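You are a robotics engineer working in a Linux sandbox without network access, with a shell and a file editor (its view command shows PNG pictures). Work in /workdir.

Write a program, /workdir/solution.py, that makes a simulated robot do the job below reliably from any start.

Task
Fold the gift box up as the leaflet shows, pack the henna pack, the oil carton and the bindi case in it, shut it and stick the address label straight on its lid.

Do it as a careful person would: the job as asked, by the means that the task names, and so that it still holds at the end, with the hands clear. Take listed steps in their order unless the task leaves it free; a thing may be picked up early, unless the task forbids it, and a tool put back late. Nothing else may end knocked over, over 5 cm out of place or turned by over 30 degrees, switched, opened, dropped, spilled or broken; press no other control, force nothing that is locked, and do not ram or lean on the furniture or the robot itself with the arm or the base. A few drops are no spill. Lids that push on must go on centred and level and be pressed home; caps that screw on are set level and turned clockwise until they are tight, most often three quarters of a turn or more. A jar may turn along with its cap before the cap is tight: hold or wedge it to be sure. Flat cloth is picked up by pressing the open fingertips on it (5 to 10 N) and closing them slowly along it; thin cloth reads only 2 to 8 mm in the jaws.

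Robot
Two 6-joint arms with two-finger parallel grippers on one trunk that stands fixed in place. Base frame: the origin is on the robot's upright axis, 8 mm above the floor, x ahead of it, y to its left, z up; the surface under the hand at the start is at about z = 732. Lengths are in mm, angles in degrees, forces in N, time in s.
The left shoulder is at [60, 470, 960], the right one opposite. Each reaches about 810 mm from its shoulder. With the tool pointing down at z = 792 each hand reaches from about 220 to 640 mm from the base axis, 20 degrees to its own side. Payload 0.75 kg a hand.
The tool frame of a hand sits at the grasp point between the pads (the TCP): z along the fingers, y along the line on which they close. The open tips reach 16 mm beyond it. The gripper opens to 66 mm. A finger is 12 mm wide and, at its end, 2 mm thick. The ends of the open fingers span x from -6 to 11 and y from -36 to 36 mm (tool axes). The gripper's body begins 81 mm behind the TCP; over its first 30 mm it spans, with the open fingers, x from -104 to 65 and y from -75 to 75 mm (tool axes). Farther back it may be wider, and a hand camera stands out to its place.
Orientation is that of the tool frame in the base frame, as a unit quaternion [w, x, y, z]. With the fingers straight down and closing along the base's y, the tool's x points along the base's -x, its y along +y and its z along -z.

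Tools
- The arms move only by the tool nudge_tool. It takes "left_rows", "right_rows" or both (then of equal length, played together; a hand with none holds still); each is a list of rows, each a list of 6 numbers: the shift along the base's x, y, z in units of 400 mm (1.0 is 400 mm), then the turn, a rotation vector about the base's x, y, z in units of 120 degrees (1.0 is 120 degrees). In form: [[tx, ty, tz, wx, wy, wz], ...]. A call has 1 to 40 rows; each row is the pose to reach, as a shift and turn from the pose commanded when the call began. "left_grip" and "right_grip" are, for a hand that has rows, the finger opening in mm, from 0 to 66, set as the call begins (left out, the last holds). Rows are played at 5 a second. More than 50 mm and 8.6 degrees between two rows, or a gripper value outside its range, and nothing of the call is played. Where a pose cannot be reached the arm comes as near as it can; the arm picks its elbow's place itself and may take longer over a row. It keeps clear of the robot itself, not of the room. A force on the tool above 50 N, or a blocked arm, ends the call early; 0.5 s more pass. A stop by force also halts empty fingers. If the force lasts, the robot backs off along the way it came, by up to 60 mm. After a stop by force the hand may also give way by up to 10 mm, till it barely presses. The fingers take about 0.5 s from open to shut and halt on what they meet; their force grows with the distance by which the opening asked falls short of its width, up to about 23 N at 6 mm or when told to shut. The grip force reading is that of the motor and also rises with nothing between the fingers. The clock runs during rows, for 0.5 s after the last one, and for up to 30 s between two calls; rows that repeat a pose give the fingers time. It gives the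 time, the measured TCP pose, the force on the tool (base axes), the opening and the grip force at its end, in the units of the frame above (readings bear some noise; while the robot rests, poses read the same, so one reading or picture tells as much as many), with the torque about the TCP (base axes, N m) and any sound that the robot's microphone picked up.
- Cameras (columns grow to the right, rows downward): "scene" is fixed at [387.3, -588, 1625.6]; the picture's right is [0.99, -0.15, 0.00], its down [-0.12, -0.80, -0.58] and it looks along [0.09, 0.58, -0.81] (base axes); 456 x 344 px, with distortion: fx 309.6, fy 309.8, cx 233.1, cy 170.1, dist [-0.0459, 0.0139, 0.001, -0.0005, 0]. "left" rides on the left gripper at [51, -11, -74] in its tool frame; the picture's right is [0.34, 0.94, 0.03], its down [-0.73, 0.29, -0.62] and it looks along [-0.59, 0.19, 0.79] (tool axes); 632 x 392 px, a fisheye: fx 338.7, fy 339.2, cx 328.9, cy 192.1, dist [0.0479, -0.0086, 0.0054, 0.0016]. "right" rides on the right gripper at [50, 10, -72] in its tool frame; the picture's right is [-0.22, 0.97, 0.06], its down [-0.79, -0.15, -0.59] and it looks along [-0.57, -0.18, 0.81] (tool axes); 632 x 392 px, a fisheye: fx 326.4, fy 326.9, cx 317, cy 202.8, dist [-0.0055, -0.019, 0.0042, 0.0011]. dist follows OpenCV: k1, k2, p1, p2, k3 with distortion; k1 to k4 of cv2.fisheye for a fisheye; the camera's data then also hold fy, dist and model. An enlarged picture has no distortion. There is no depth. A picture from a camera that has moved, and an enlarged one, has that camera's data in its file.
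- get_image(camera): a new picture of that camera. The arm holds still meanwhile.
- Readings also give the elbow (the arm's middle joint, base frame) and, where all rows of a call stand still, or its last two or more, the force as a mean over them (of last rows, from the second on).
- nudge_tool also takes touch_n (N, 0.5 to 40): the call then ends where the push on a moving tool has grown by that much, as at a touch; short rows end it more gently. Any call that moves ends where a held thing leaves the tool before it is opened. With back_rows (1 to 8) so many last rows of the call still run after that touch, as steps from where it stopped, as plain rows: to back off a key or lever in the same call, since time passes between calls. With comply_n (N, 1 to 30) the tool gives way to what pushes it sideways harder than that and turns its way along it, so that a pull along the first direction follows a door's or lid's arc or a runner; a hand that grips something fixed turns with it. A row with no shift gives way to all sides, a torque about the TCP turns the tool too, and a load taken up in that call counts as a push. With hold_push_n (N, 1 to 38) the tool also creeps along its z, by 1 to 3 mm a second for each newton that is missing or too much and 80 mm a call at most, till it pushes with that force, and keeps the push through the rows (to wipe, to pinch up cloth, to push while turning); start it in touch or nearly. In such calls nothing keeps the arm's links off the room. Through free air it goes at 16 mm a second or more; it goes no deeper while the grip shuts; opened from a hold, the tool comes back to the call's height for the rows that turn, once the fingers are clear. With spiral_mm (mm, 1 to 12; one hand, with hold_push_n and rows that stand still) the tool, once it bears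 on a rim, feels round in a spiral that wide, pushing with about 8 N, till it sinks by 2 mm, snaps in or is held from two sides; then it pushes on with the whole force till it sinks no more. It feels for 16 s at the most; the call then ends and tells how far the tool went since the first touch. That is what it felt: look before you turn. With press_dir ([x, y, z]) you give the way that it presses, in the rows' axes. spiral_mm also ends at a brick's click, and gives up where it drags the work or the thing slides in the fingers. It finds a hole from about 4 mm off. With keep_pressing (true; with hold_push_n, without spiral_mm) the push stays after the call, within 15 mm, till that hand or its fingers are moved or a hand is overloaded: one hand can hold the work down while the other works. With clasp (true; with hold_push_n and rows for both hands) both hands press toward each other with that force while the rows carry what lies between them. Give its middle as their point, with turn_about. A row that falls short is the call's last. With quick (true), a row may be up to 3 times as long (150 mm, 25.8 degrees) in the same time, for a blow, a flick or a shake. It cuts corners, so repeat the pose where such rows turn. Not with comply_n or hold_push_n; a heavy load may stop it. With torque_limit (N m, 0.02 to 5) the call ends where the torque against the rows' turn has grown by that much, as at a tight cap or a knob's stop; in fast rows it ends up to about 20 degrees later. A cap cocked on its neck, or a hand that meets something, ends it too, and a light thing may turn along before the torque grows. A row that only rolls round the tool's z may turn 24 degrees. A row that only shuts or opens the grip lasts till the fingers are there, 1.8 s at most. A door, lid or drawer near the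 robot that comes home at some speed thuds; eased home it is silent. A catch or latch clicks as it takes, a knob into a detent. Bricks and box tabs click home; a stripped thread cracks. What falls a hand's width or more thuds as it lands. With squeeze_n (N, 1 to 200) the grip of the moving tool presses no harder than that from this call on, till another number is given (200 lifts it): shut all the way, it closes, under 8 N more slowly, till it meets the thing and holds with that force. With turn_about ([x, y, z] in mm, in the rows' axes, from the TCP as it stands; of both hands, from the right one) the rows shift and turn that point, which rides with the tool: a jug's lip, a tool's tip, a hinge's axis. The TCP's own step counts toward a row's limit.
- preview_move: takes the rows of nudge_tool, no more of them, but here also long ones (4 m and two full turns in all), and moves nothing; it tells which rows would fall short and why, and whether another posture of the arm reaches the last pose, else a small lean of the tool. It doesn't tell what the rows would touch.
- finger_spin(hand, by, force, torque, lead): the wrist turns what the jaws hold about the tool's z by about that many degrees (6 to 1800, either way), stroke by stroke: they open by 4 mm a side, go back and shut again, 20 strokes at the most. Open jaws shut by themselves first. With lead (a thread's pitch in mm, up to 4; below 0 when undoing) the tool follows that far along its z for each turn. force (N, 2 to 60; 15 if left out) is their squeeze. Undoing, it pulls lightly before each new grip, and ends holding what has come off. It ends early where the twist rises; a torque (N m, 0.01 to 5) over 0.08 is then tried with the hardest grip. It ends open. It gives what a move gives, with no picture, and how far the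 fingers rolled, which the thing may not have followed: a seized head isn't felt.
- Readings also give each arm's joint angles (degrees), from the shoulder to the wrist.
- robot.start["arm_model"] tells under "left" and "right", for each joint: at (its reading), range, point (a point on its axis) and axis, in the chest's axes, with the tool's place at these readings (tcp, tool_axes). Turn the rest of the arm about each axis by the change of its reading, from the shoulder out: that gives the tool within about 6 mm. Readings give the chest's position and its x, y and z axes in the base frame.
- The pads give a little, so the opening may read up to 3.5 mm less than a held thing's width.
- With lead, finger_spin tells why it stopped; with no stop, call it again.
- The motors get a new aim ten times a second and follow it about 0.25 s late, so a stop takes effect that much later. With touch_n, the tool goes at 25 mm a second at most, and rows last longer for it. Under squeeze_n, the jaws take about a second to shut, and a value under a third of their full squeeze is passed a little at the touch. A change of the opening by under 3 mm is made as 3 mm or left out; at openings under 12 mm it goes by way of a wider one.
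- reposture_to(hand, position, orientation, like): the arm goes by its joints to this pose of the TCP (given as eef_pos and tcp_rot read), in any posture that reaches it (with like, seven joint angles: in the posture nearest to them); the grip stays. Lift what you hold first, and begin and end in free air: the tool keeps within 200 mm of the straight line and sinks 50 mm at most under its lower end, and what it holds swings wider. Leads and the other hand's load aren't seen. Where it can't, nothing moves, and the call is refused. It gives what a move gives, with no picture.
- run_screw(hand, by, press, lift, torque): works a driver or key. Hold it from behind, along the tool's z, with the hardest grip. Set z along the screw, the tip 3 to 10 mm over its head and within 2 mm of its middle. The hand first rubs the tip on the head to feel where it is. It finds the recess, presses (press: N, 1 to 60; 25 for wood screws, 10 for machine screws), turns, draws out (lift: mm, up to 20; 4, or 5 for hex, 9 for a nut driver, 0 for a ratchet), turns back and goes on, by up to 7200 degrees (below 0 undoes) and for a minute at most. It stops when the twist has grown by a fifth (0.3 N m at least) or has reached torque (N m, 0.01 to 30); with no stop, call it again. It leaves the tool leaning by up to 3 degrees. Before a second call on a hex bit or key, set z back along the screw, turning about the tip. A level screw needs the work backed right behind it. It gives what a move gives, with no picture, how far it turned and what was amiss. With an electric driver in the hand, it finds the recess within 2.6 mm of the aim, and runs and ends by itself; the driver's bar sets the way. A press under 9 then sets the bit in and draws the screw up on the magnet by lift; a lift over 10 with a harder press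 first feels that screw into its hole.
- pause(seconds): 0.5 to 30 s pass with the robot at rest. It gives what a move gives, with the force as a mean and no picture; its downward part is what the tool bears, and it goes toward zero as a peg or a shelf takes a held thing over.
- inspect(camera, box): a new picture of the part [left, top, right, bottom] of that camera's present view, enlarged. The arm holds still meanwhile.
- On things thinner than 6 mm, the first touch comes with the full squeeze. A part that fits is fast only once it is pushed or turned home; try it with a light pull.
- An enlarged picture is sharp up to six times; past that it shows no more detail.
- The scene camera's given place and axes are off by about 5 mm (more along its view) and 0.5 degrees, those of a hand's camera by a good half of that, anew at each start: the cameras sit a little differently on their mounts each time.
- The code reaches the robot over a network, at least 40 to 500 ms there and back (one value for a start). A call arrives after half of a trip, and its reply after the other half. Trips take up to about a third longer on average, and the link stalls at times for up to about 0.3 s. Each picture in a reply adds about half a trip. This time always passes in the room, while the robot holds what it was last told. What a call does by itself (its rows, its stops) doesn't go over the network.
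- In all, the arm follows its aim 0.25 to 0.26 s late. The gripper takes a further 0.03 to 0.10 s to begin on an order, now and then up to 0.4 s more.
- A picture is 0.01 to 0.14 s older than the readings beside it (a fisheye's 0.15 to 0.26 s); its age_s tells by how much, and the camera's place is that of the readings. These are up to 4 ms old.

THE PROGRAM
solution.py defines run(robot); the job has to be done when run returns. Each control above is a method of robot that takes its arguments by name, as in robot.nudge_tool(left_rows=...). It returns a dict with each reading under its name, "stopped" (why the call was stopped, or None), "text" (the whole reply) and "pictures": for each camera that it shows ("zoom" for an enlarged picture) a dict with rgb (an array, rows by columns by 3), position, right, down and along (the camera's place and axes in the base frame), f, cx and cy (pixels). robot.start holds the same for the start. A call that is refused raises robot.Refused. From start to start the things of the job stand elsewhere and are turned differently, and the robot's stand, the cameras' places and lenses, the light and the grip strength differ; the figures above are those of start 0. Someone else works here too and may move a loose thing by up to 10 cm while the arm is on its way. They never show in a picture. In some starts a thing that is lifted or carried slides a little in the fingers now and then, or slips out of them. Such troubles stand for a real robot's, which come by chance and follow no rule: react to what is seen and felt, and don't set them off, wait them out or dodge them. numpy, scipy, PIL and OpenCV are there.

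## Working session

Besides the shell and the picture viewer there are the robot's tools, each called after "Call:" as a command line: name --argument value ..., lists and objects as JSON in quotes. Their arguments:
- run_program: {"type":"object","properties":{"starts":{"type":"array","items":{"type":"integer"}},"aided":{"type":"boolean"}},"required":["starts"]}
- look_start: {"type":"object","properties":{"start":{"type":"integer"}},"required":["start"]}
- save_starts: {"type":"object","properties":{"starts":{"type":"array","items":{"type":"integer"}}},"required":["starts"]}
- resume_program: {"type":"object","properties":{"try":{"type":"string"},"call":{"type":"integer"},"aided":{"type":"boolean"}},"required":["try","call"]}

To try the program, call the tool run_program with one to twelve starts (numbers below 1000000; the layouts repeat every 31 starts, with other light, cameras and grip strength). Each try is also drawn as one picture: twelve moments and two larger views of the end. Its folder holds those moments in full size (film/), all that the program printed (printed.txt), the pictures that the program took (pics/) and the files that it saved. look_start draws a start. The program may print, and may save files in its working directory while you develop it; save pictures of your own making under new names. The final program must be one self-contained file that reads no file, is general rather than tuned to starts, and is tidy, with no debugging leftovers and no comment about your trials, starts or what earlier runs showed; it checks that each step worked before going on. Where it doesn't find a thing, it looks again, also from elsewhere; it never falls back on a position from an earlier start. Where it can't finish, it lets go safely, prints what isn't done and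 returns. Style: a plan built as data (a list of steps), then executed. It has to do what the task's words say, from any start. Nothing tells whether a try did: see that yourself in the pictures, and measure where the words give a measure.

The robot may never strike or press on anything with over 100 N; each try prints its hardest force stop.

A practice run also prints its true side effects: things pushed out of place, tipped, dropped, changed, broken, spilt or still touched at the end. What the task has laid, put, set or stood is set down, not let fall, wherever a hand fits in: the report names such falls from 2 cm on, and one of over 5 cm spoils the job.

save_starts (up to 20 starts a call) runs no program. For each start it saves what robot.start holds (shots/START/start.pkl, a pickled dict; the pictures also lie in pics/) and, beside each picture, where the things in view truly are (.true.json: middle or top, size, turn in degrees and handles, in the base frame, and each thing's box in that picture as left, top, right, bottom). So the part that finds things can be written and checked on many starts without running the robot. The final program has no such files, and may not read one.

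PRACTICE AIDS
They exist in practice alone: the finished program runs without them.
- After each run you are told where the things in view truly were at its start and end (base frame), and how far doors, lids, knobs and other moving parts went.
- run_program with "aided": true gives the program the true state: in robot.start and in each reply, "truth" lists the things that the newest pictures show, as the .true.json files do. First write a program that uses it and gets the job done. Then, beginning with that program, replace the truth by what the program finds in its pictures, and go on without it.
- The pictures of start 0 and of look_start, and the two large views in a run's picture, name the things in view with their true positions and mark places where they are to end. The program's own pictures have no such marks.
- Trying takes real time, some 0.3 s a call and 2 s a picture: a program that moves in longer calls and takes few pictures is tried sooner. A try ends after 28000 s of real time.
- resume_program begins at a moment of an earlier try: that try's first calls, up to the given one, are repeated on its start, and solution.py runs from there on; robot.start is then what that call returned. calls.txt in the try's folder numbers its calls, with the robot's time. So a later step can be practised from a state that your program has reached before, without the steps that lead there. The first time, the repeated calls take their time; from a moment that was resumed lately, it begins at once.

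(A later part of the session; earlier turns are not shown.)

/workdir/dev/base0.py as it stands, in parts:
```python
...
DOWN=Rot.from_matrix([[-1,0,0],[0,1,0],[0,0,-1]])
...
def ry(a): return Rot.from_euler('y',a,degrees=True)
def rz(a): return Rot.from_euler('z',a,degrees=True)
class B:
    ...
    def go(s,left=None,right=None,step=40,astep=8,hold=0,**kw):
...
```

Call:
run_program --starts '[0]' --aided true

```text
start 0: the program ran to its end; ended at 7 s after 12 calls; force stops 0; side effects: none; picture: runs/002_start0/film.png
truly, at the start (base frame, mm): gift box middle [367.0, 45.0, 734.0], turned -72.0 degrees; henna pack middle [540.0, 341.0, 749.0], turned 67.0 degrees; gift box inside top [371.0, 46.0, 735.0], turned -72.0 degrees; oil carton middle [470.0, 352.0, 752.0], turned 85.0 degrees; bindi case middle [412.0, 369.0, 748.0], turned 121.0 degrees; address label middle [425.0, -357.0, 808.0], turned -62.0 degrees; gift box right front ear middle [326.0, -80.0, 734.0], turned to -0.0 degrees (shut 90.0, open 0.0); gift box right outer wall middle [402.0, -65.0, 734.0], turned to -0.0 degrees (shut 90.0, open 0.0); gift box right wall top middle [411.0, -93.0, 734.0], turned to -0.0 degrees (shut 90.0, open 0.0); gift box right inner wall middle [419.0, -121.0, 734.0], turned to -0.0 degrees (shut 90.0, open 0.0); gift box front wall middle [293.0, 22.0, 734.0], turned to 0.0 degrees (shut 90.0, open 0.0); gift box right back ear middle [472.0, -34.0, 734.0], turned to 0.0 degrees (shut 90.0, open 0.0); gift box back wall middle [441.0, 69.0, 734.0], turned to -0.0 degrees (shut 90.0, open 0.0); gift box left inner wall middle [314.0, 211.0, 734.0], turned to -0.0 degrees (shut 90.0, open 0.0); gift box right lid wing middle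 [544.0, 0.0, 734.0], turned to 0.0 degrees (shut 90.0, open 0.0); gift box left wall top middle [323.0, 183.0, 734.0], turned to -0.0 degrees (shut 90.0, open 0.0)
truly, at the end (base frame, mm): gift box middle [367.0, 45.0, 734.0], turned -72.0 degrees; henna pack middle [540.0, 341.0, 749.0], turned 67.0 degrees; gift box inside top [371.0, 46.0, 735.0], turned -72.0 degrees; oil carton middle [470.0, 352.0, 752.0], turned 85.0 degrees; bindi case middle [412.0, 369.0, 748.0], turned 121.0 degrees; address label middle [425.0, -357.0, 808.0], turned -62.0 degrees; gift box back wall middle [441.0, 69.0, 734.0], turned to -0.0 degrees (shut 90.0, open 0.0); gift box left back ear middle [407.0, 170.0, 734.0], turned to 0.0 degrees (shut 90.0, open 0.0); gift box left outer wall middle [332.0, 155.0, 734.0], turned to -0.0 degrees (shut 90.0, open 0.0); gift box left wall top middle [323.0, 183.0, 734.0], turned to -0.0 degrees (shut 90.0, open 0.0); gift box lid middle [514.0, 92.0, 734.0], turned to -0.0 degrees (shut 90.0, open 0.0); gift box left lid wing middle [486.0, 183.0, 734.0], turned to 0.0 degrees (shut 90.0, open 0.0); gift box front wall middle [293.0, 22.0, 734.0], turned to 0.0 degrees (shut 90.0, open 0.0); gift box left front ear middle [261.0, 124.0, 734.0], turned to -0.0 degrees (shut 90.0, open 0.0); gift box left inner wall middle [314.0, 211.0, 734.0], turned to -0.0 degrees (shut 90.0, open 0.0); gift box right back ear middle [472.0, -34.0, 734.0], turned to 0.0 degrees (shut 90.0, open 0.0)
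truly, parts that move: gift box right front ear turns from 90 (shut) to 0 (open) degrees: -0 at the start, -0 to -0 on the way, -0 at the end; gift box right outer wall turns from 90 (shut) to 0 (open) degrees: -0 at the start, -0 to -0 on the way, -0 at the end; gift box right wall top turns from 90 (shut) to 0 (open) degrees: -0 at the start, -0 to -0 on the way, -0 at the end; gift box right inner wall turns from 90 (shut) to 0 (open) degrees: -0 at the start, -0 to -0 on the way, -0 at the end; gift box front wall turns from 90 (shut) to 0 (open) degrees: 0 at the start, 0 to 0 on the way, 0 at the end; gift box right back ear turns from 90 (shut) to 0 (open) degrees: 0 at the start, 0 to 0 on the way, 0 at the end; gift box back wall turns from 90 (shut) to 0 (open) degrees: -0 at the start, -0 to -0 on the way, -0 at the end; gift box left inner wall turns from 90 (shut) to 0 (open) degrees: -0 at the start, -0 to -0 on the way, -0 at the end
side", "top": [371.0, 46.0, 735.0], "size": [132.0, 76.0], "yaw": -72.0}, {"name": "oil carton", "centre": [470.0, 352.0, 752.0], "size": [68.0, 23.0, 23.0], "yaw": 85.0, "tilt": 0, "foot_top_z": [740.0, 763.0]}, {"name": "bindi case", "centre": [412.0, 369.0, 748.0], "size": [53.0, 42.0, 16.0], "yaw": 121.0, "tilt": 0, "foot_top_z": [740.0, 756.0]}, {"name": "address label", "centre": [425.0, -357.0, 808.0], "size": [55.0, 78.0, 0.0], "yaw": -62.0, "tilt": 0, "foot_top_z": [807.0, 808.0]}, {"name": "gift box back wall", "centre": [441.0, 69.0, 734.0], "moves": "turns", "axis": [0.3, -0.95, 0.0], "pivot": [416.0, 61.0, 734.0], "now": -0.0, "shut_open": [90.0, 0.0]}, {"name": "gift box left back ear", "centre": [407.0, 170.0, 734.0], "handles": [[399.0, 186.0, 734.0]], "moves": "turns", "axis": [0.95, 0.3, 0.0], "pivot": [416.0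, 150.0, 734.0], "now": 0.0, "shut_open": [90.0, 0.0]}, {"name": "gift box left outer wall", "centre": [332.0, 155.0, 734.0], "moves": "turns", "axis": [0.95, 0.3, 0.0], "pivot": [340.0, 129.0, 734.0], "now": -0.0, "shut_open": [90.0, 0.0]}, {"name": "gift box left wall top", "centre": [323.0, 183.0, 734.0], "moves": "turns", "axis": [0.95, 0.3, 0.0], "pivot": [324.0, 180.0, 734.0], "now": -0.0, "shut_open": [90.0, 0.0]}, {"name": "gift box lid", "centre": [514.0, 92.0, 734.0], "moves": "turns", "axis": [0.3, -0.95, 0.0], "pivot": [466.0, 77.0, 734.0], "now": -0.0, "shut_open": [90.0, 0.0]}, {"name": "gift box left lid wing", "centre": [486.0, 183.0, 734.0], "handles": [[491.0, 203.0, 734.0]], "moves": "turns", "axis": [0.95, 0.3, 0.0], "pivot": [489.0, 165.0, 734.0], "now": 0.0, "shut_open": [90.0, 0.0]}, {"name": "gift box front wall", "centre": [293.0, 22.0, 734.0], "moves": "turns", "axis": [-0.3, 0.95, 0.0], "pivot": [318.0, 29.0, 734.0], "now": 0.0, "shut_open": [90.0, 0.0]}, {"name": "gift box left front ear", "centre": [261.0, 124.0, 734.0], "handles": [[260.0, 142.0, 734.0]], "moves": "turns", "axis": [0.95, 0.3, 0.0], "pivot": [266.0, 102.0, 734.0], "now": -0.0, "shut_open": [90.0, 0.0]}, {"name": "gift box left inner wall", "centre": [314.0, 211.0, 734.0], "handles": [[309.0, 228.0, 734.0]], "moves": "turns", "axis": [0.95, 0.3, 0.0], "pivot": [322.0, 186.0, 734.0], "now": -0.0, "shut_open": [90.0, 0.0]}, {"name": "gift box right back ear", "centre": [472.0, -34.0, 734.0], "handles": [[474.0, -52.0, 734.0]], "moves": "turns", "axis": [-0.95, -0.3, 0.0], "pivot": [468.0, -12.0, 734.0], "now": 0.0, "shut_open": [90.0, 0.0]}]
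```

```bash
cd /workdir; ls runs/002_start0 runs/002_start0/*/; cut -c1-600 runs/002_start0/printed.txt; cat runs/002_start0/calls.txt | cut -c1-300
```

```text
runs/002_start0:
calls.txt
film
film.png
pics
printed.txt
solution.py

runs/002_start0/film/:
00_0s.png
01_0s.png
02_2s.png
03_2s.png
04_2s.png
05_2s.png
06_7s.png
07_7s.png
08_7s.png
09_7s.png
10_7s.png
11_7s.png

runs/002_start0/pics/:
000_left.json
000_left.png
000_right.json
000_right.png
000_scene.json
000_scene.png
002_scene.json
002_scene.png
003_zoom.json
003_zoom.png
004_zoom.json
004_zoom.png
006_left.json
006_left.png
007_zoom.json
007_zoom.png
008_zoom.json
008_zoom.png
009_zoom.json
009_zoom.png
010_zoom.json
010_zoom.png
013_left.json
013_left.png
left cmd [ 400.  250. 1000.] got [401.5, 251.4, 997.4] rerr [0.2 0.5 0.3] F [2.8, -1.4, 0.9] None
right cmd [ 350. -250. 1000.] got [349.4, -246.2, 1003.4] rerr [0.4 1.  0.3] F [2.1, 3.1, -0.3] None
clock: 1.8
left_eef_pos: [401.5, 251.4, 997.4]
left_tcp_rot: [0.337, 0.08, 0.938, -0.028]
left_contact_force: [2.8, -1.4, 0.9]
left_ft_torque: [0.05, 0.01, 0.01]
left_width: 66.0
left_gripper_force: 0.0
left_joint angles: [42.4, -8.4, 0.0, 120.6, -33.9, 38.1, 54.1]
left_elbow: [71.0, 460.1, 1264.9]
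right_eef_pos: [349.4, -246.2, 1003.4]
right_tcp_rot: [0.288, -0.166, 0.941, 0.058]
right_contact_force: [2.1, 3.1, -0.3]
right_ft_torque: [0.03, 0.07, -0.05]
right_width: 66.0
right_gripper_force: 0.1
right_joint angles: [44.7, -15.8, 0.0, 124.5, -19.8, 41.1, 36.2]
right_elbow: [42.9, -487.1, 1265.1]
left joints allow a turn about the tool's z of: [230.0, -120.0]
right joints allow a turn about the tool's z of: [140.0, -210.0]
chest position: [-0.1, -0.0, 960.0]
chest axes: [[1.0, 0.0, 0.0], [0.0, 1.0, 0.0], [0.0, 0.0, 1.0]]
dict_keys(['stopped', 'text', 'clock', 'left_eef_pos', 'left_tcp_rot', 'left_contact_force', 'left_ft_torque', 'left_width', 'left_gripper_force', 'left_joint angles', 'left_elbow', 'right_eef_pos', 'right_tcp_rot', 'right_contact_force', 'right_ft_torque', 'right_width', 'right_gripper_force', 'right_joint angles', 'right_elbow', "left joints allow a turn about the tool's z of", "right joints allow a turn about the tool's z of", 'chest position', 'chest axes', 'truth', 'pictures']) dict_keys([])
taken
[{"name": "gift box", "centre": [367.0, 45.0, 734.0], "size": [176.0, 103.0, 3.0], "yaw": -72.0, "tilt": 0, "foot_top_z": [732.0, 735.0]}, {"name": "henna pack", "centre": [540.0, 341.0, 749.0], "size": [125.0, 30.0, 17.0], "yaw": 67.0, "tilt": 0, "foot_top_z": [740.0, 757.0]}, {"name": "gift box inside", "top": [371.0, 46.0, 735.0], "size": [132.0, 76.0], "yaw": -72.0}, {"name": "oil carton", "centre": [470.0, 352.0, 752.0], "size": [68.0, 23.0, 23.0], "yaw": 85.0, "tilt": 0, "foot_top_z": [740.0, 763.0]}, {"name": "bindi case", "centre": [412.0, 369.0, 748.0], "size": [53.0, 42.0, 16.0], "ya
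2.88 times; it has an f, cx and cy of its own
4.27 times; it has an f, cx and cy of its own
left cmd [560. 100. 930.] got [558.2, 106.0, 921.9] rerr [0.3 0.2 0.1] F [-3.9, 5.3, -0.7] None
left cmd [400. 100. 950.] got [399.2, 99.4, 947.7] rerr [ 0.4 -0.3 -0.3] F [-7.3, 6.3, -1.7] None
[{"name": "gift box", "centre": [367.0, 45.0, 734.0], "size": [176.0, 103.0, 3.0], "yaw": -72.0, "tilt": 0, "foot_top_z": [732.0, 735.0]}, {"name": "henna pack", "centre": [540.0, 341.0, 749.0], "size": [125.0, 30.0, 17.0], "yaw": 67.0, "tilt": 0, "foot_top_z": [740.0, 757.0]}, {"name": "gift box inside", "top": [371.0, 46.0, 735.0], "size": [132.0, 76.0], "yaw": -72.0}, {"name": "oil carton", "centre": [470.0, 352.0, 752.0], "size": [68.0, 23.0, 23.0], "yaw": 85.0, "tilt": 0, "foot_top_z": [740.0, 763.0]}, {"name": "bindi case", "centre": [412.0, 369.0, 748.0], "size": [53.0, 42.0, 16.0], "ya
1 1.8 s nudge_tool
2 1.9 s get_image
3 2.1 s inspect
4 2.2 s inspect
5 4.0 s nudge_tool
6 4.1 s get_image
7 4.2 s inspect
8 4.4 s inspect
9 4.5 s inspect
10 4.7 s inspect
11 7.2 s nudge_tool
12 7.2 s get_image
```

View /workdir/runs/002_start0/film.png

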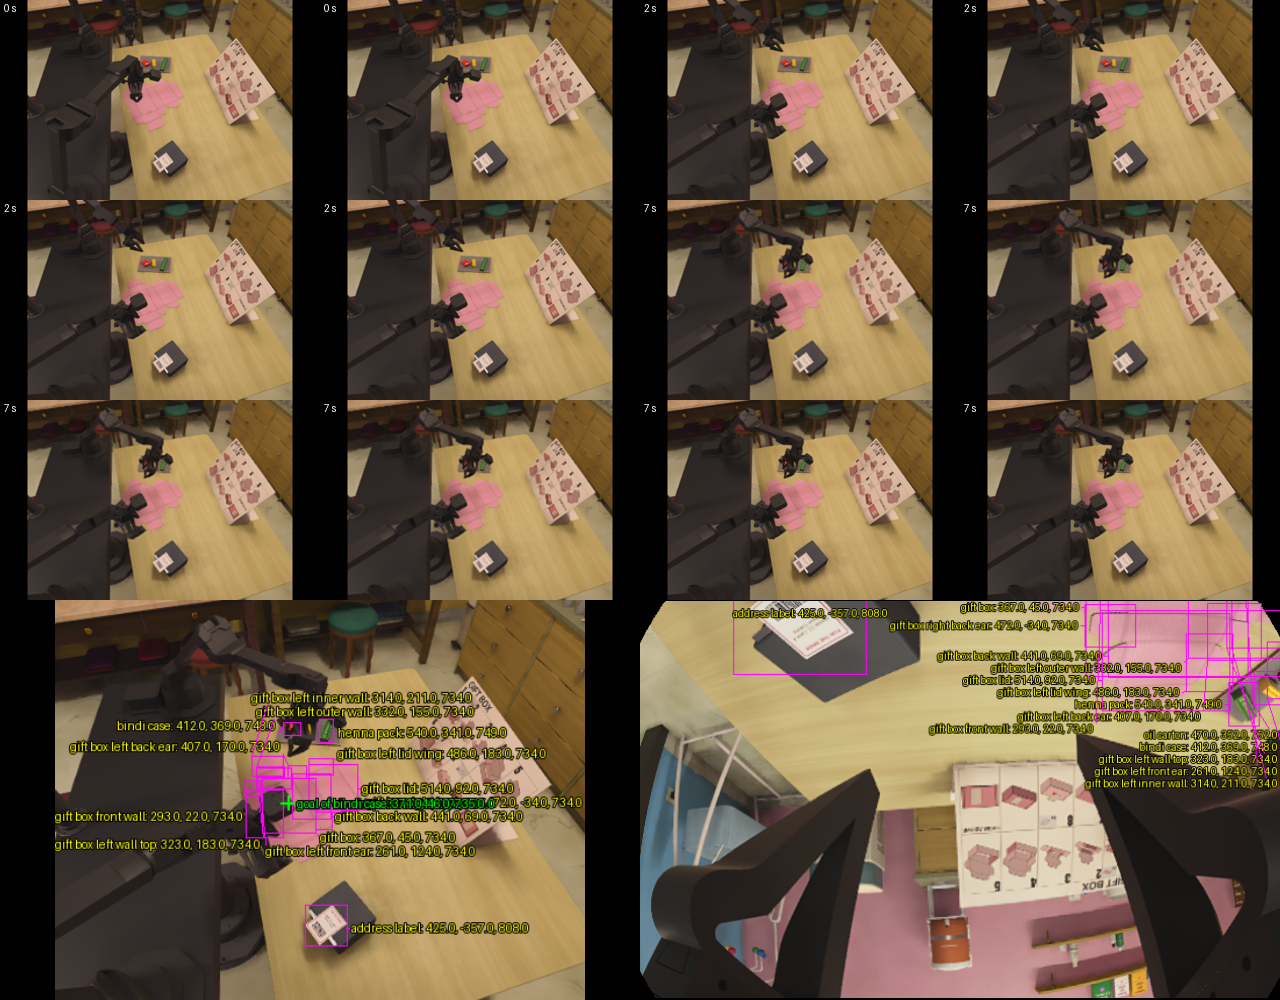

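```bash
cd /workdir; cat > mont.py <<'E'
import sys
from PIL import Image, ImageDraw
# usage: mont.py out cols scale rot files...
out,cols,w,rot=sys.argv[1],int(sys.argv[2]),int(sys.argv[3]),int(sys.argv[4]); fs=sys.argv[5:]
ims=[]
for f in fs:
    im=Image.open(f).convert('RGB')
    if rot: im=im.rotate(rot,expand=True)
    im=im.resize((w,int(im.height*w/im.width)),Image.LANCZOS)
    ImageDraw.Draw(im).text((3,3),'/'.join(f.split('/')[-3::2]),fill=(255,255,0))
    ims.append(im)
h=max(i.height for i in ims); rows=(len(ims)+cols-1)//cols
W=Image.new('RGB',(w*cols,h*rows))
for i,im in enumerate(ims): W.paste(im,(w*(i%cols),h*(i//cols)))
W.save(out)
E
P=runs/002_start0/pics; python3 mont.py pics/m.png 3 600 180 $P/006_left.png $P/00[789]_zoom.png $P/010_zoom.png $P/013_left.png; python3 mont.py pics/m2.png 2 700 0 $P/00[34]_zoom.png; cat $P/003_zoom.json; file $P/*zoom.png
```

```text
{"position": [387.3, -588.0, 1625.6], "right": [0.9882, -0.1535, 0.0], "down": [-0.1245, -0.8014, -0.585], "along": [0.0898, 0.5781, -0.811], "f": 891.0, "cx": 280.3, "cy": 144.8, "age_s": 0.086}bash: file: command not found
```

View /workdir/pics/m.png

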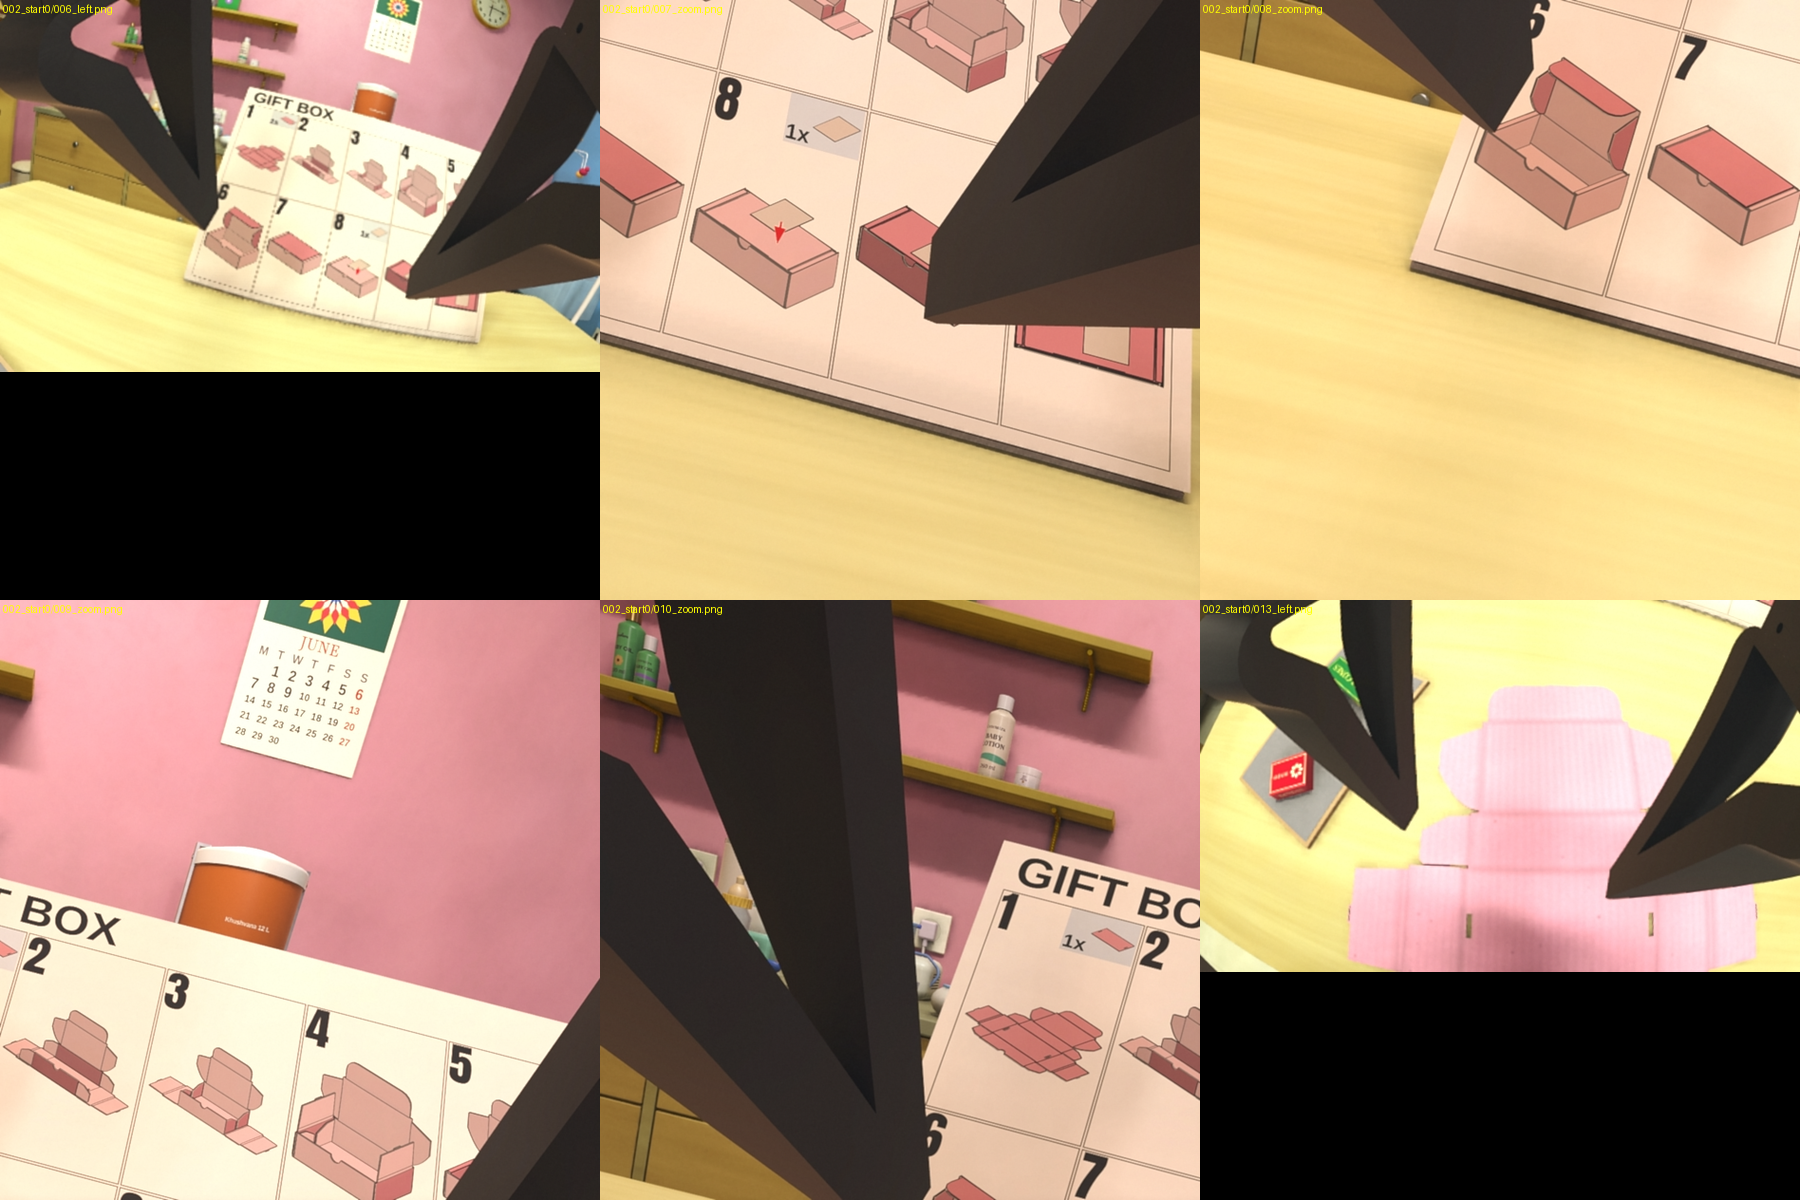

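View /workdir/pics/m2.png

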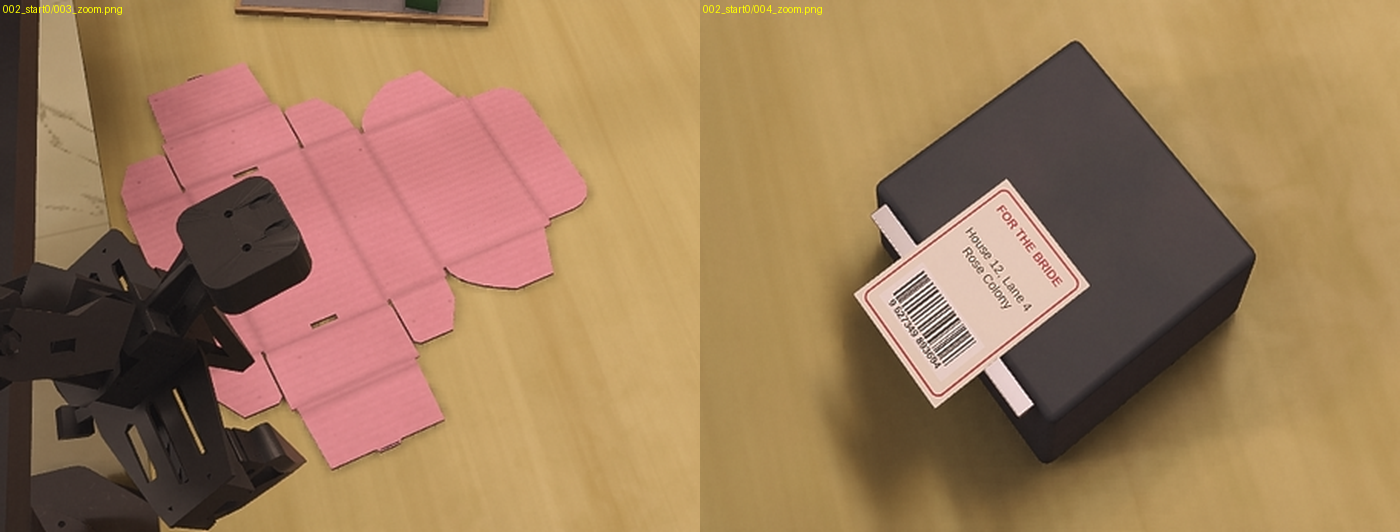

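```bash
cd /workdir; cat dev/base0.py > solution.py; cat >> solution.py <<'E'
def run(robot):
    b=B(robot)
    o=b.go(left=([400,250,1000],rz(-10)*ry(-40)*DOWN),right=([350,-300,1000],rz(20)*ry(-5)*DOWN))
    o=b.go(left=([600,100,1020],rz(-10)*ry(-60)*DOWN))
    o=robot.get_image(camera='left')
    for bx in ([200,20,330,110],[310,20,440,110],[200,90,330,190],[310,90,440,190]):
        o=robot.inspect(camera='left',box=bx)
    o=b.go(left=([330,150,860],rz(-90)*ry(-60)*DOWN),right=([330,-100,830],DOWN),right_grip=0)
    o=robot.get_image(camera='left')
    o=robot.inspect(camera='left',box=[220,40,420,200])
    o=b.go(right=([330,-100,830],rz(90)*DOWN),right_grip=0)
    o=robot.get_image(camera='left')
    o=robot.inspect(camera='left',box=[220,40,420,200])
    o=b.go(right=([330,-100,830],rz(90)*DOWN),right_grip=66,hold=4)
    o=robot.get_image(camera='left')
    o=robot.inspect(camera='left',box=[220,40,420,200])
    o=b.go(right=([300,-420,950],rz(28)*ry(-45)*DOWN))
    o=b.go(right=([300,-420,830],rz(28)*ry(-55)*DOWN))
    o=robot.get_image(camera='right')
    o=robot.inspect(camera='right',box=[220,20,460,200])
E
```

```text
(no output)
```

Call:
run_program --starts '[0]' --aided true

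```text
start 0: the program ran to its end; ended at 16 s after 20 calls; force stops 0; side effects: none; picture: runs/003_start0/film.png
truly, at the start (base frame, mm): gift box middle [367.0, 45.0, 734.0], turned -72.0 degrees; henna pack middle [540.0, 341.0, 749.0], turned 67.0 degrees; gift box inside top [371.0, 46.0, 735.0], turned -72.0 degrees; oil carton middle [470.0, 352.0, 752.0], turned 85.0 degrees; bindi case middle [412.0, 369.0, 748.0], turned 121.0 degrees; address label middle [425.0, -357.0, 808.0], turned -62.0 degrees; gift box right front ear middle [326.0, -80.0, 734.0], turned to -0.0 degrees (shut 90.0, open 0.0); gift box right outer wall middle [402.0, -65.0, 734.0], turned to -0.0 degrees (shut 90.0, open 0.0); gift box right wall top middle [411.0, -93.0, 734.0], turned to -0.0 degrees (shut 90.0, open 0.0); gift box right inner wall middle [419.0, -121.0, 734.0], turned to -0.0 degrees (shut 90.0, open 0.0); gift box front wall middle [293.0, 22.0, 734.0], turned to 0.0 degrees (shut 90.0, open 0.0); gift box right back ear middle [472.0, -34.0, 734.0], turned to 0.0 degrees (shut 90.0, open 0.0); gift box back wall middle [441.0, 69.0, 734.0], turned to -0.0 degrees (shut 90.0, open 0.0); gift box left inner wall middle [314.0, 211.0, 734.0], turned to -0.0 degrees (shut 90.0, open 0.0); gift box right lid wing middle [544.0, 0.0, 734.0], turned to 0.0 degrees (shut 90.0, open 0.0); gift box left wall top middle [323.0, 183.0, 734.0], turned to -0.0 degrees (shut 90.0, open 0.0)
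truly, at the end (base frame, mm): gift box middle [367.0, 45.0, 734.0], turned -72.0 degrees; henna pack middle [540.0, 341.0, 749.0], turned 67.0 degrees; gift box inside top [371.0, 46.0, 735.0], turned -72.0 degrees; oil carton middle [470.0, 352.0, 752.0], turned 85.0 degrees; bindi case middle [412.0, 369.0, 748.0], turned 121.0 degrees; address label middle [425.0, -357.0, 808.0], turned -62.0 degrees; gift box lid middle [514.0, 92.0, 734.0], turned to -0.0 degrees (shut 90.0, open 0.0); gift box back wall middle [441.0, 69.0, 734.0], turned to -0.0 degrees (shut 90.0, open 0.0); gift box left lid wing middle [486.0, 183.0, 734.0], turned to 0.0 degrees (shut 90.0, open 0.0); gift box tuck flap middle [583.0, 114.0, 734.0], turned to -0.0 degrees (shut 90.0, open 0.0); gift box right lid wing middle [544.0, 0.0, 734.0], turned to 0.0 degrees (shut 90.0, open 0.0); gift box left back ear middle [407.0, 170.0, 734.0], turned to 0.0 degrees (shut 90.0, open 0.0); gift box right back ear middle [472.0, -34.0, 734.0], turned to 0.0 degrees (shut 90.0, open 0.0); gift box left outer wall middle [332.0, 155.0, 734.0], turned to -0.0 degrees (shut 90.0, open 0.0); gift box right outer wall middle [402.0, -65.0, 734.0], turned to -0.0 degrees (shut 90.0, open 0.0); gift box left wall top middle [323.0, 183.0, 734.0], turned to -0.0 degrees (shut 90.0, open 0.0)
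truly, parts that move: gift box right front ear turns from 90 (shut) to 0 (open) degrees: -0 at the start, -0 to -0 on the way, -0 at the end; gift box right outer wall turns from 90 (shut) to 0 (open) degrees: -0 at the start, -0 to -0 on the way, -0 at the end; gift box right wall top turns from 90 (shut) to 0 (open) degrees: -0 at the start, -0 to -0 on the way, -0 at the end; gift box right inner wall turns from 90 (shut) to 0 (open) degrees: -0 at the start, -0 to -0 on the way, -0 at the end; gift box front wall turns from 90 (shut) to 0 (open) degrees: 0 at the start, 0 to 0 on the way, 0 at the end; gift box right back ear turns from 90 (shut) to 0 (open) degrees: 0 at the start, 0 to 0 on the way, 0 at the end; gift box back wall turns from 90 (shut) to 0 (open) degrees: -0 at the start, -0 to -0 on the way, -0 at the end; gift box left inner wall turns from 90 (shut) to 0 (open) degrees: -0 at the start, -0 to -0 on the way, -0 at the end
left cmd [ 400.  250. 1000.] got [401.3, 251.2, 998.5] rerr [-0.2  0.5  0.3] F [2.3, -1.0, 1.2] None
right cmd [ 350. -300. 1000.] got [350.3, -296.5, 1003.6] rerr [ 0.9  0.7 -0.2] F [3.3, 2.4, 0.1] None
left cmd [ 600.  100. 1020.] got [595.8, 98.6, 1010.0] rerr [ 0.3  0.6 -0.5] F [-3.9, 4.8, -0.8] None
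left cmd [330. 150. 860.] got [515.0, 112.1, 958.0] rerr [ 1.1  0.7 54.6] F [4.1, -3.9, -2.7] None
right cmd [ 330. -100.  830.] got [339.1, -224.1, 936.7] rerr [ 1.  -2.4 12.2] F [-2.6, -2.9, 0.5] None
right cmd [ 330. -100.  830.] got [338.1, -220.5, 936.8] rerr [ 3.   2.8 11.8] F [-3.3, -2.4, 0.3] None
right cmd [ 330. -100.  830.] got [338.4, -220.8, 936.1] rerr [ 2.9  2.9 11.9] F [-3.5, -1.6, -1.1] None
right cmd [ 300. -420.  950.] got [310.8, -535.3, 1055.8] rerr [-4.2 -5.7  9.8] F [-1.1, 3.3, -2.1] None
right cmd [ 300. -420.  830.] got [312.6, -536.7, 943.8] rerr [-6.  -6.9  8.7] F [0.6, -0.1, 1.6] None
```

```bash
cd /workdir; P=runs/003_start0/pics; ls $P; cat runs/003_start0/calls.txt; python3 mont.py pics/m.png 3 620 180 $(ls $P/*.png | grep -v 000_ | head -6)
```

```text
000_left.json
000_left.png
000_right.json
000_right.png
000_scene.json
000_scene.png
003_left.json
003_left.png
004_zoom.json
004_zoom.png
005_zoom.json
005_zoom.png
006_zoom.json
006_zoom.png
007_zoom.json
007_zoom.png
010_left.json
010_left.png
011_zoom.json
011_zoom.png
013_left.json
013_left.png
014_zoom.json
014_zoom.png
017_left.json
017_left.png
018_zoom.json
018_zoom.png
021_right.json
021_right.png
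022_zoom.json
022_zoom.png
1 1.8 s nudge_tool
2 3.8 s nudge_tool
3 3.9 s get_image
4 4.0 s inspect
5 4.2 s inspect
6 4.3 s inspect
7 4.4 s inspect
8 6.3 s nudge_tool
9 6.3 s get_image
10 6.5 s inspect
11 9.5 s nudge_tool
12 9.6 s get_image
13 9.7 s inspect
14 11.8 s nudge_tool
15 11.8 s get_image
16 12.0 s inspect
17 14.7 s nudge_tool
18 15.9 s nudge_tool
19 16.0 s get_image
20 16.1 s inspect
```

View /workdir/pics/m.png

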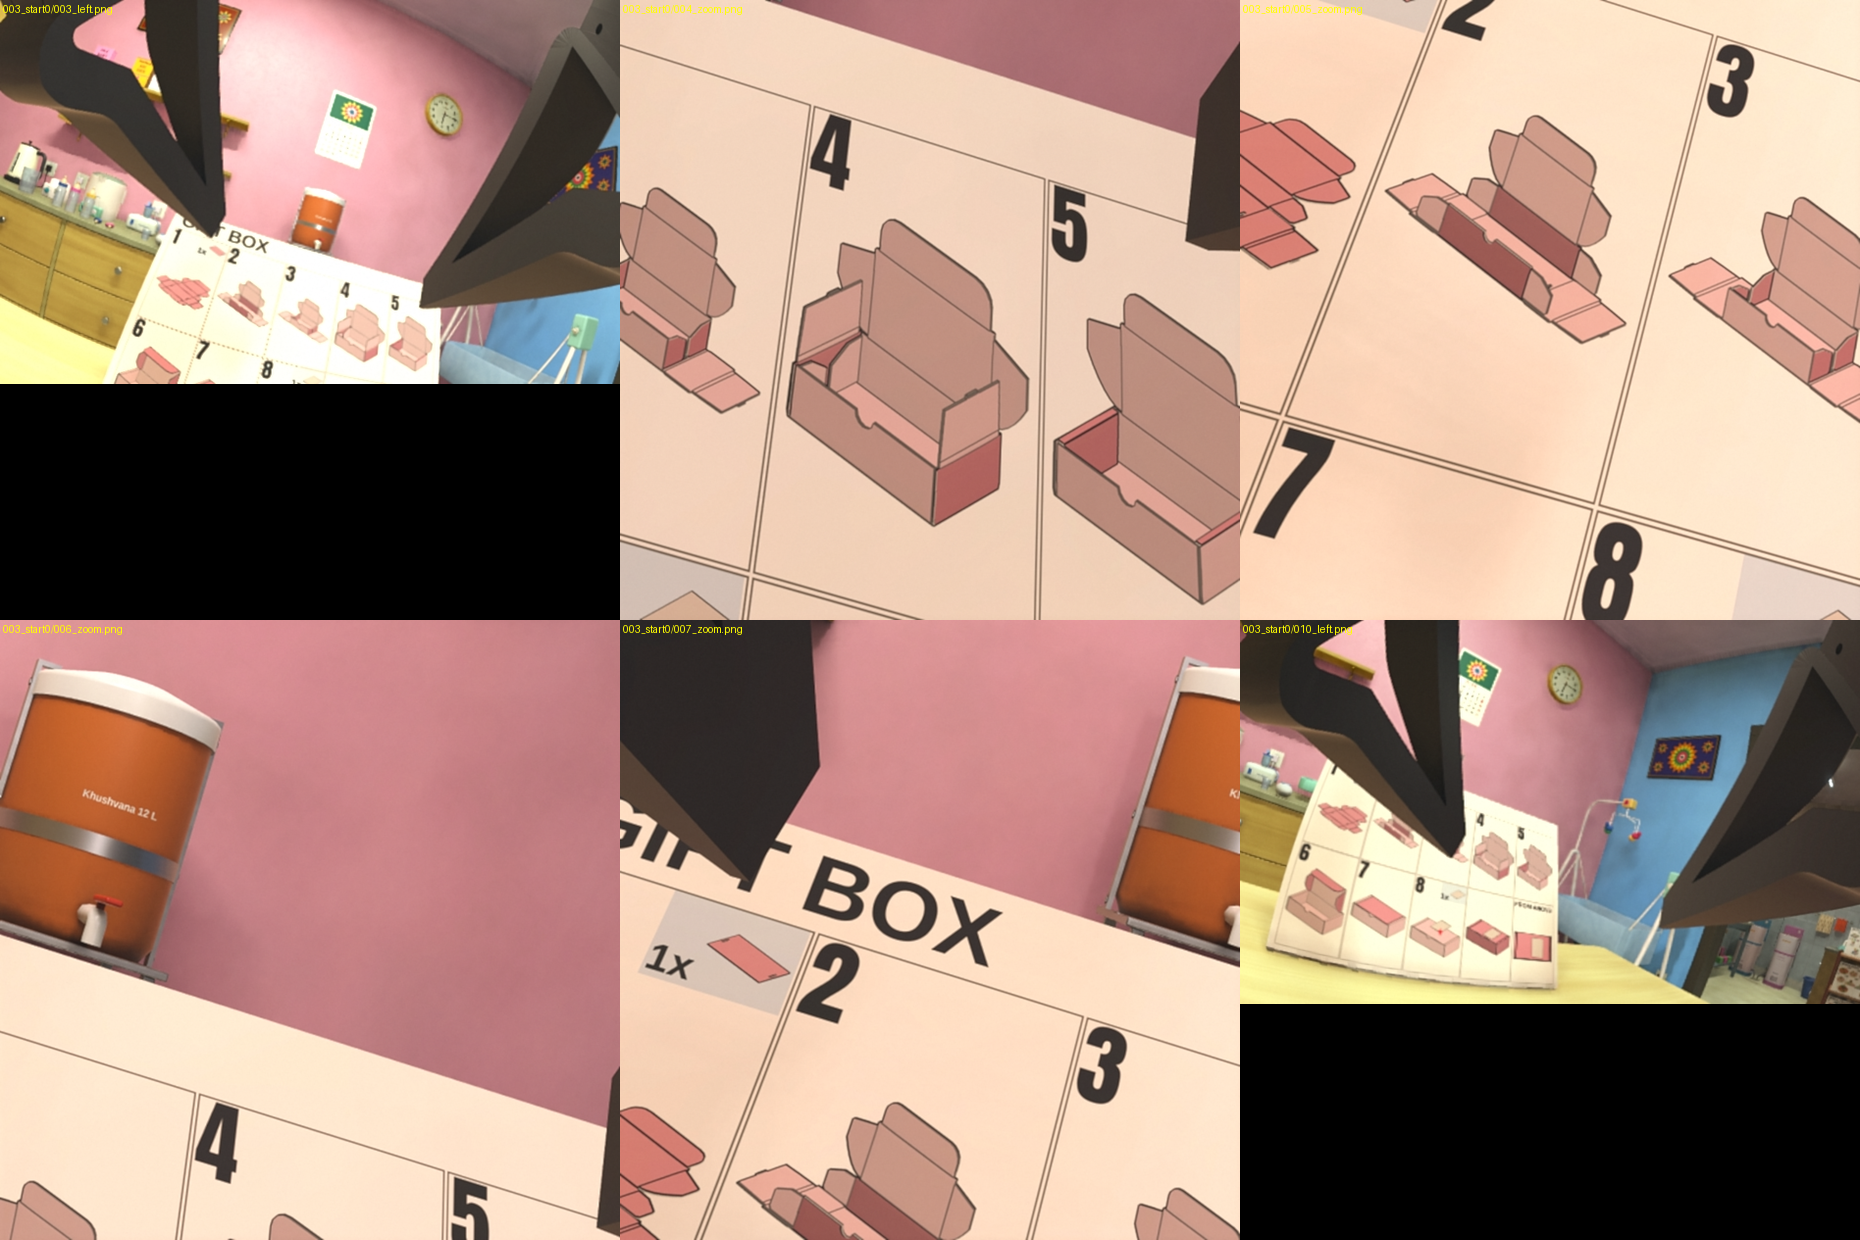

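```bash
cd /workdir; cat > dev/stats.py <<'E'
import json,pickle,numpy as np
for s in range(20):
    seen={}
    for c in ['scene','left','right']:
        for t in json.load(open(f'shots/{s}/pics/000_{c}.true.json'))['things']: seen[t['name']]=t
    d=pickle.load(open(f'shots/{s}/start.pkl','rb'))
    f=lambda n:(' '.join('%4d'%x for x in seen[n]['centre']+[seen[n]['yaw']]) if n in seen else '-')
    g=lambda n:('x'.join('%d'%x for x in seen[n]['size']) if n in seen else '-')
    print(s,'box',f('gift box'),g('gift box'),'|lab',f('address label'),'|hen',f('henna pack'),'|oil',f('oil carton'),g('oil carton'),'|bin',f('bindi case'),g('bindi case'),'|cam',np.round(d['pictures']['scene']['position']).astype(int),int(d['pictures']['scene']['f']))
for s in range(0,20,4):
    d=pickle.load(open(f'shots/{s}/start.pkl','rb'))
    for h in('left','right'):
        m=d['arm_model'][h]; P=np.array(m['point']); print(s,h,d[h+'_eef_pos'],P[1],[round(np.linalg.norm(P[a]-P[b]),1) for a,b in((1,3),(3,5))],round(np.linalg.norm(P[5]-m['tcp']),1),d['pictures'][h]['rgb'].shape,d['pictures']['scene']['rgb'].shape)
E
python3 dev/stats.py
```

```text
0 box  367   45  734  -72 176x103x3 |lab  425 -357  808  -62 |hen  540  341  749   67 |oil  470  352  752   85 68x23x23 |bin  412  369  748  121 53x42x16 |cam [ 387 -588 1626] 309
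1 box  384   35  745  -93 176x103x3 |lab  411 -401  818  -70 |hen  612  349  759  135 |oil  575  295  761  101 66x22x21 |bin  511  272  759   57 53x43x17 |cam [ 174  613 1569] 366
2 box  312  -44  734  -92 176x103x3 |lab  319 -390  808  -98 |hen  542  218  749   53 |oil  458  249  752  137 67x23x23 |bin  383  272  748  -21 50x40x15 |cam [ 181 -597 1649] 336
3 box  294  -52  746  -97 176x103x3 |lab  296 -378  820 -118 |hen  625  145  761 -146 |oil  584  219  764    1 69x24x23 |bin  530  274  760 -108 52x42x16 |cam [ 170  960 1658] 448
4 box  319 -152  733  -83 176x103x3 |lab  396 -400  806 -120 |hen  439  193  747 -153 |oil  421  252  751   56 75x26x24 |bin  354  344  746  -85 47x37x15 |cam [ 121  756 1366] 351
5 box  305  -57  740  -98 176x103x3 |lab  322 -452  813  -86 |hen  422  180  755  -22 |oil  404  274  757  109 71x24x23 |bin  434  352  754   36 50x40x15 |cam [ 326  757 1442] 353
6 box  293  -26  736  -83 176x103x3 |lab  292 -371  810 -116 |hen  431  285  751   56 |oil  380  329  753    7 70x24x20 |bin  370  414  752   83 50x40x17 |cam [ 373 -804 1467] 326
7 box  372  -31  738  -73 176x103x3 |lab  297 -369  811 -123 |hen  600  404  753    4 |oil  557  333  755  -29 72x25x22 |bin  582  258  752   45 52x41x16 |cam [ -56 -427 1663] 310
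8 box  335    2  751  -88 176x103x3 |lab  341 -351  825  -93 |hen  397  277  766  -52 |oil  489  335  768   27 65x22x22 |bin  554  380  765   37 49x40x15 |cam [ -539 -1021  1882] 435
9 box  356   79  750 -119 176x103x3 |lab  417 -300  824  -65 |hen  260  308  765  -14 |oil  314  393  767 -103 65x22x22 |bin  326  472  764  -25 51x41x16 |cam [ 297 -682 1469] 367
10 box  300  -40  746  -97 176x103x3 |lab  340 -368  820 -106 |hen  500  186  762  -12 |oil  502  261  764 -129 74x25x22 |bin  542  363  761   74 50x40x15 |cam [ 300  774 1404] 345
11 box  373   26  741 -101 176x103x3 |lab  471 -363  815 -122 |hen  505  242  756  -20 |oil  501  334  759   65 70x24x23 |bin  537  418  755 -166 53x42x16 |cam [ 483  703 1574] 310
12 box  324  -16  744  -91 176x103x3 |lab  367 -391  818 -120 |hen  565  366  758  132 |oil  484  341  762  -70 76x26x24 |bin  451  245  758 -143 47x38x17 |cam [-310 -815 2199] 448
13 box  376 -114  750 -100 176x103x3 |lab  387 -433  823 -126 |hen  558  292  764  127 |oil  492  243  767 -151 73x25x22 |bin  403  224  763  -34 52x42x15 |cam [  185 -1025  1764] 448
14 box  341  -29  750  -71 176x103x3 |lab  436 -293  824  -54 |hen  282  467  766   71 |oil  354  431  768  -33 73x25x22 |bin  417  366  764  -45 51x41x15 |cam [ 396 -476 1706] 308
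15 box  342 -157  739  -71 176x103x3 |lab  273 -430  813  -88 |hen  603  229  754  -87 |oil  532  176  758 -164 69x23x24 |bin  452  160  754 -164 51x41x17 |cam [ 371  639 1494] 352
16 box  318  -61  746  -90 176x103x3 |lab  292 -421  819 -111 |hen  462  166  761   98 |oil  521  161  763  115 72x25x21 |bin  604  165  761  171 51x41x16 |cam [ 539  600 1434] 382
17 box  400   96  744  -63 176x103x3 |lab  522 -246  818  -62 |hen  365  411  760  -60 |oil  421  443  763  103 70x24x24 |bin  473  464  759  -41 46x37x17 |cam [ 504 -615 1484] 350
18 box  299   14  740  -89 176x103x3 |lab  413 -299  814  -68 |hen  297  433  755   36 |oil  356  362  758   63 69x24x24 |bin  405  316  754  154 49x39x15 |cam [ 389 -693 1458] 355
19 box  324  -14  744  -90 176x103x3 |lab  443 -379  818  -67 |hen  424  311  759  -28 |oil  490  350  761   65 65x22x21 |bin  550  411  758 -161 53x43x15 |cam [   9 -428 1595] 355
0 left [344.4, 292.0, 1033.8] [ 60. 470.   0.] [np.float64(305.9), np.float64(300.1)] 199.7 (392, 632, 3) (344, 456, 3)
0 right [343.6, -73.0, 969.6] [  60. -470.    0.] [np.float64(305.9), np.float64(300.0)] 199.8 (392, 632, 3) (344, 456, 3)
4 left [374.2, 185.2, 998.3] [ 60. 470.   0.] [np.float64(305.8), np.float64(300.0)] 199.8 (392, 632, 3) (344, 456, 3)
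4 right [378.2, -174.1, 996.3] [  60. -470.    0.] [np.float64(305.8), np.float64(299.9)] 199.8 (392, 632, 3) (344, 456, 3)
8 left [437.2, 376.8, 985.5] [ 60. 470.   0.] [np.float64(305.9), np.float64(300.0)] 199.8 (392, 632, 3) (344, 456, 3)
8 right [342.5, -81.1, 1007.0] [  60. -470.    0.] [np.float64(305.9), np.float64(300.0)] 199.8 (392, 632, 3) (344, 456, 3)
12 left [354.9, 222.1, 1051.4] [ 60. 470.   0.] [np.float64(305.8), np.float64(300.0)] 199.7 (392, 632, 3) (344, 456, 3)
12 right [341.6, -86.3, 1026.9] [  60. -470.    0.] [np.float64(305.9), np.float64(299.9)] 199.8 (392, 632, 3) (344, 456, 3)
16 left [276.0, 86.2, 1075.6] [ 60. 470.   0.] [np.float64(305.8), np.float64(300.0)] 199.8 (392, 632, 3) (344, 456, 3)
16 right [317.1, -155.8, 1063.4] [  60. -470.    0.] [np.float64(305.9), np.float64(300.0)] 199.8 (392, 632, 3) (344, 456, 3)
```

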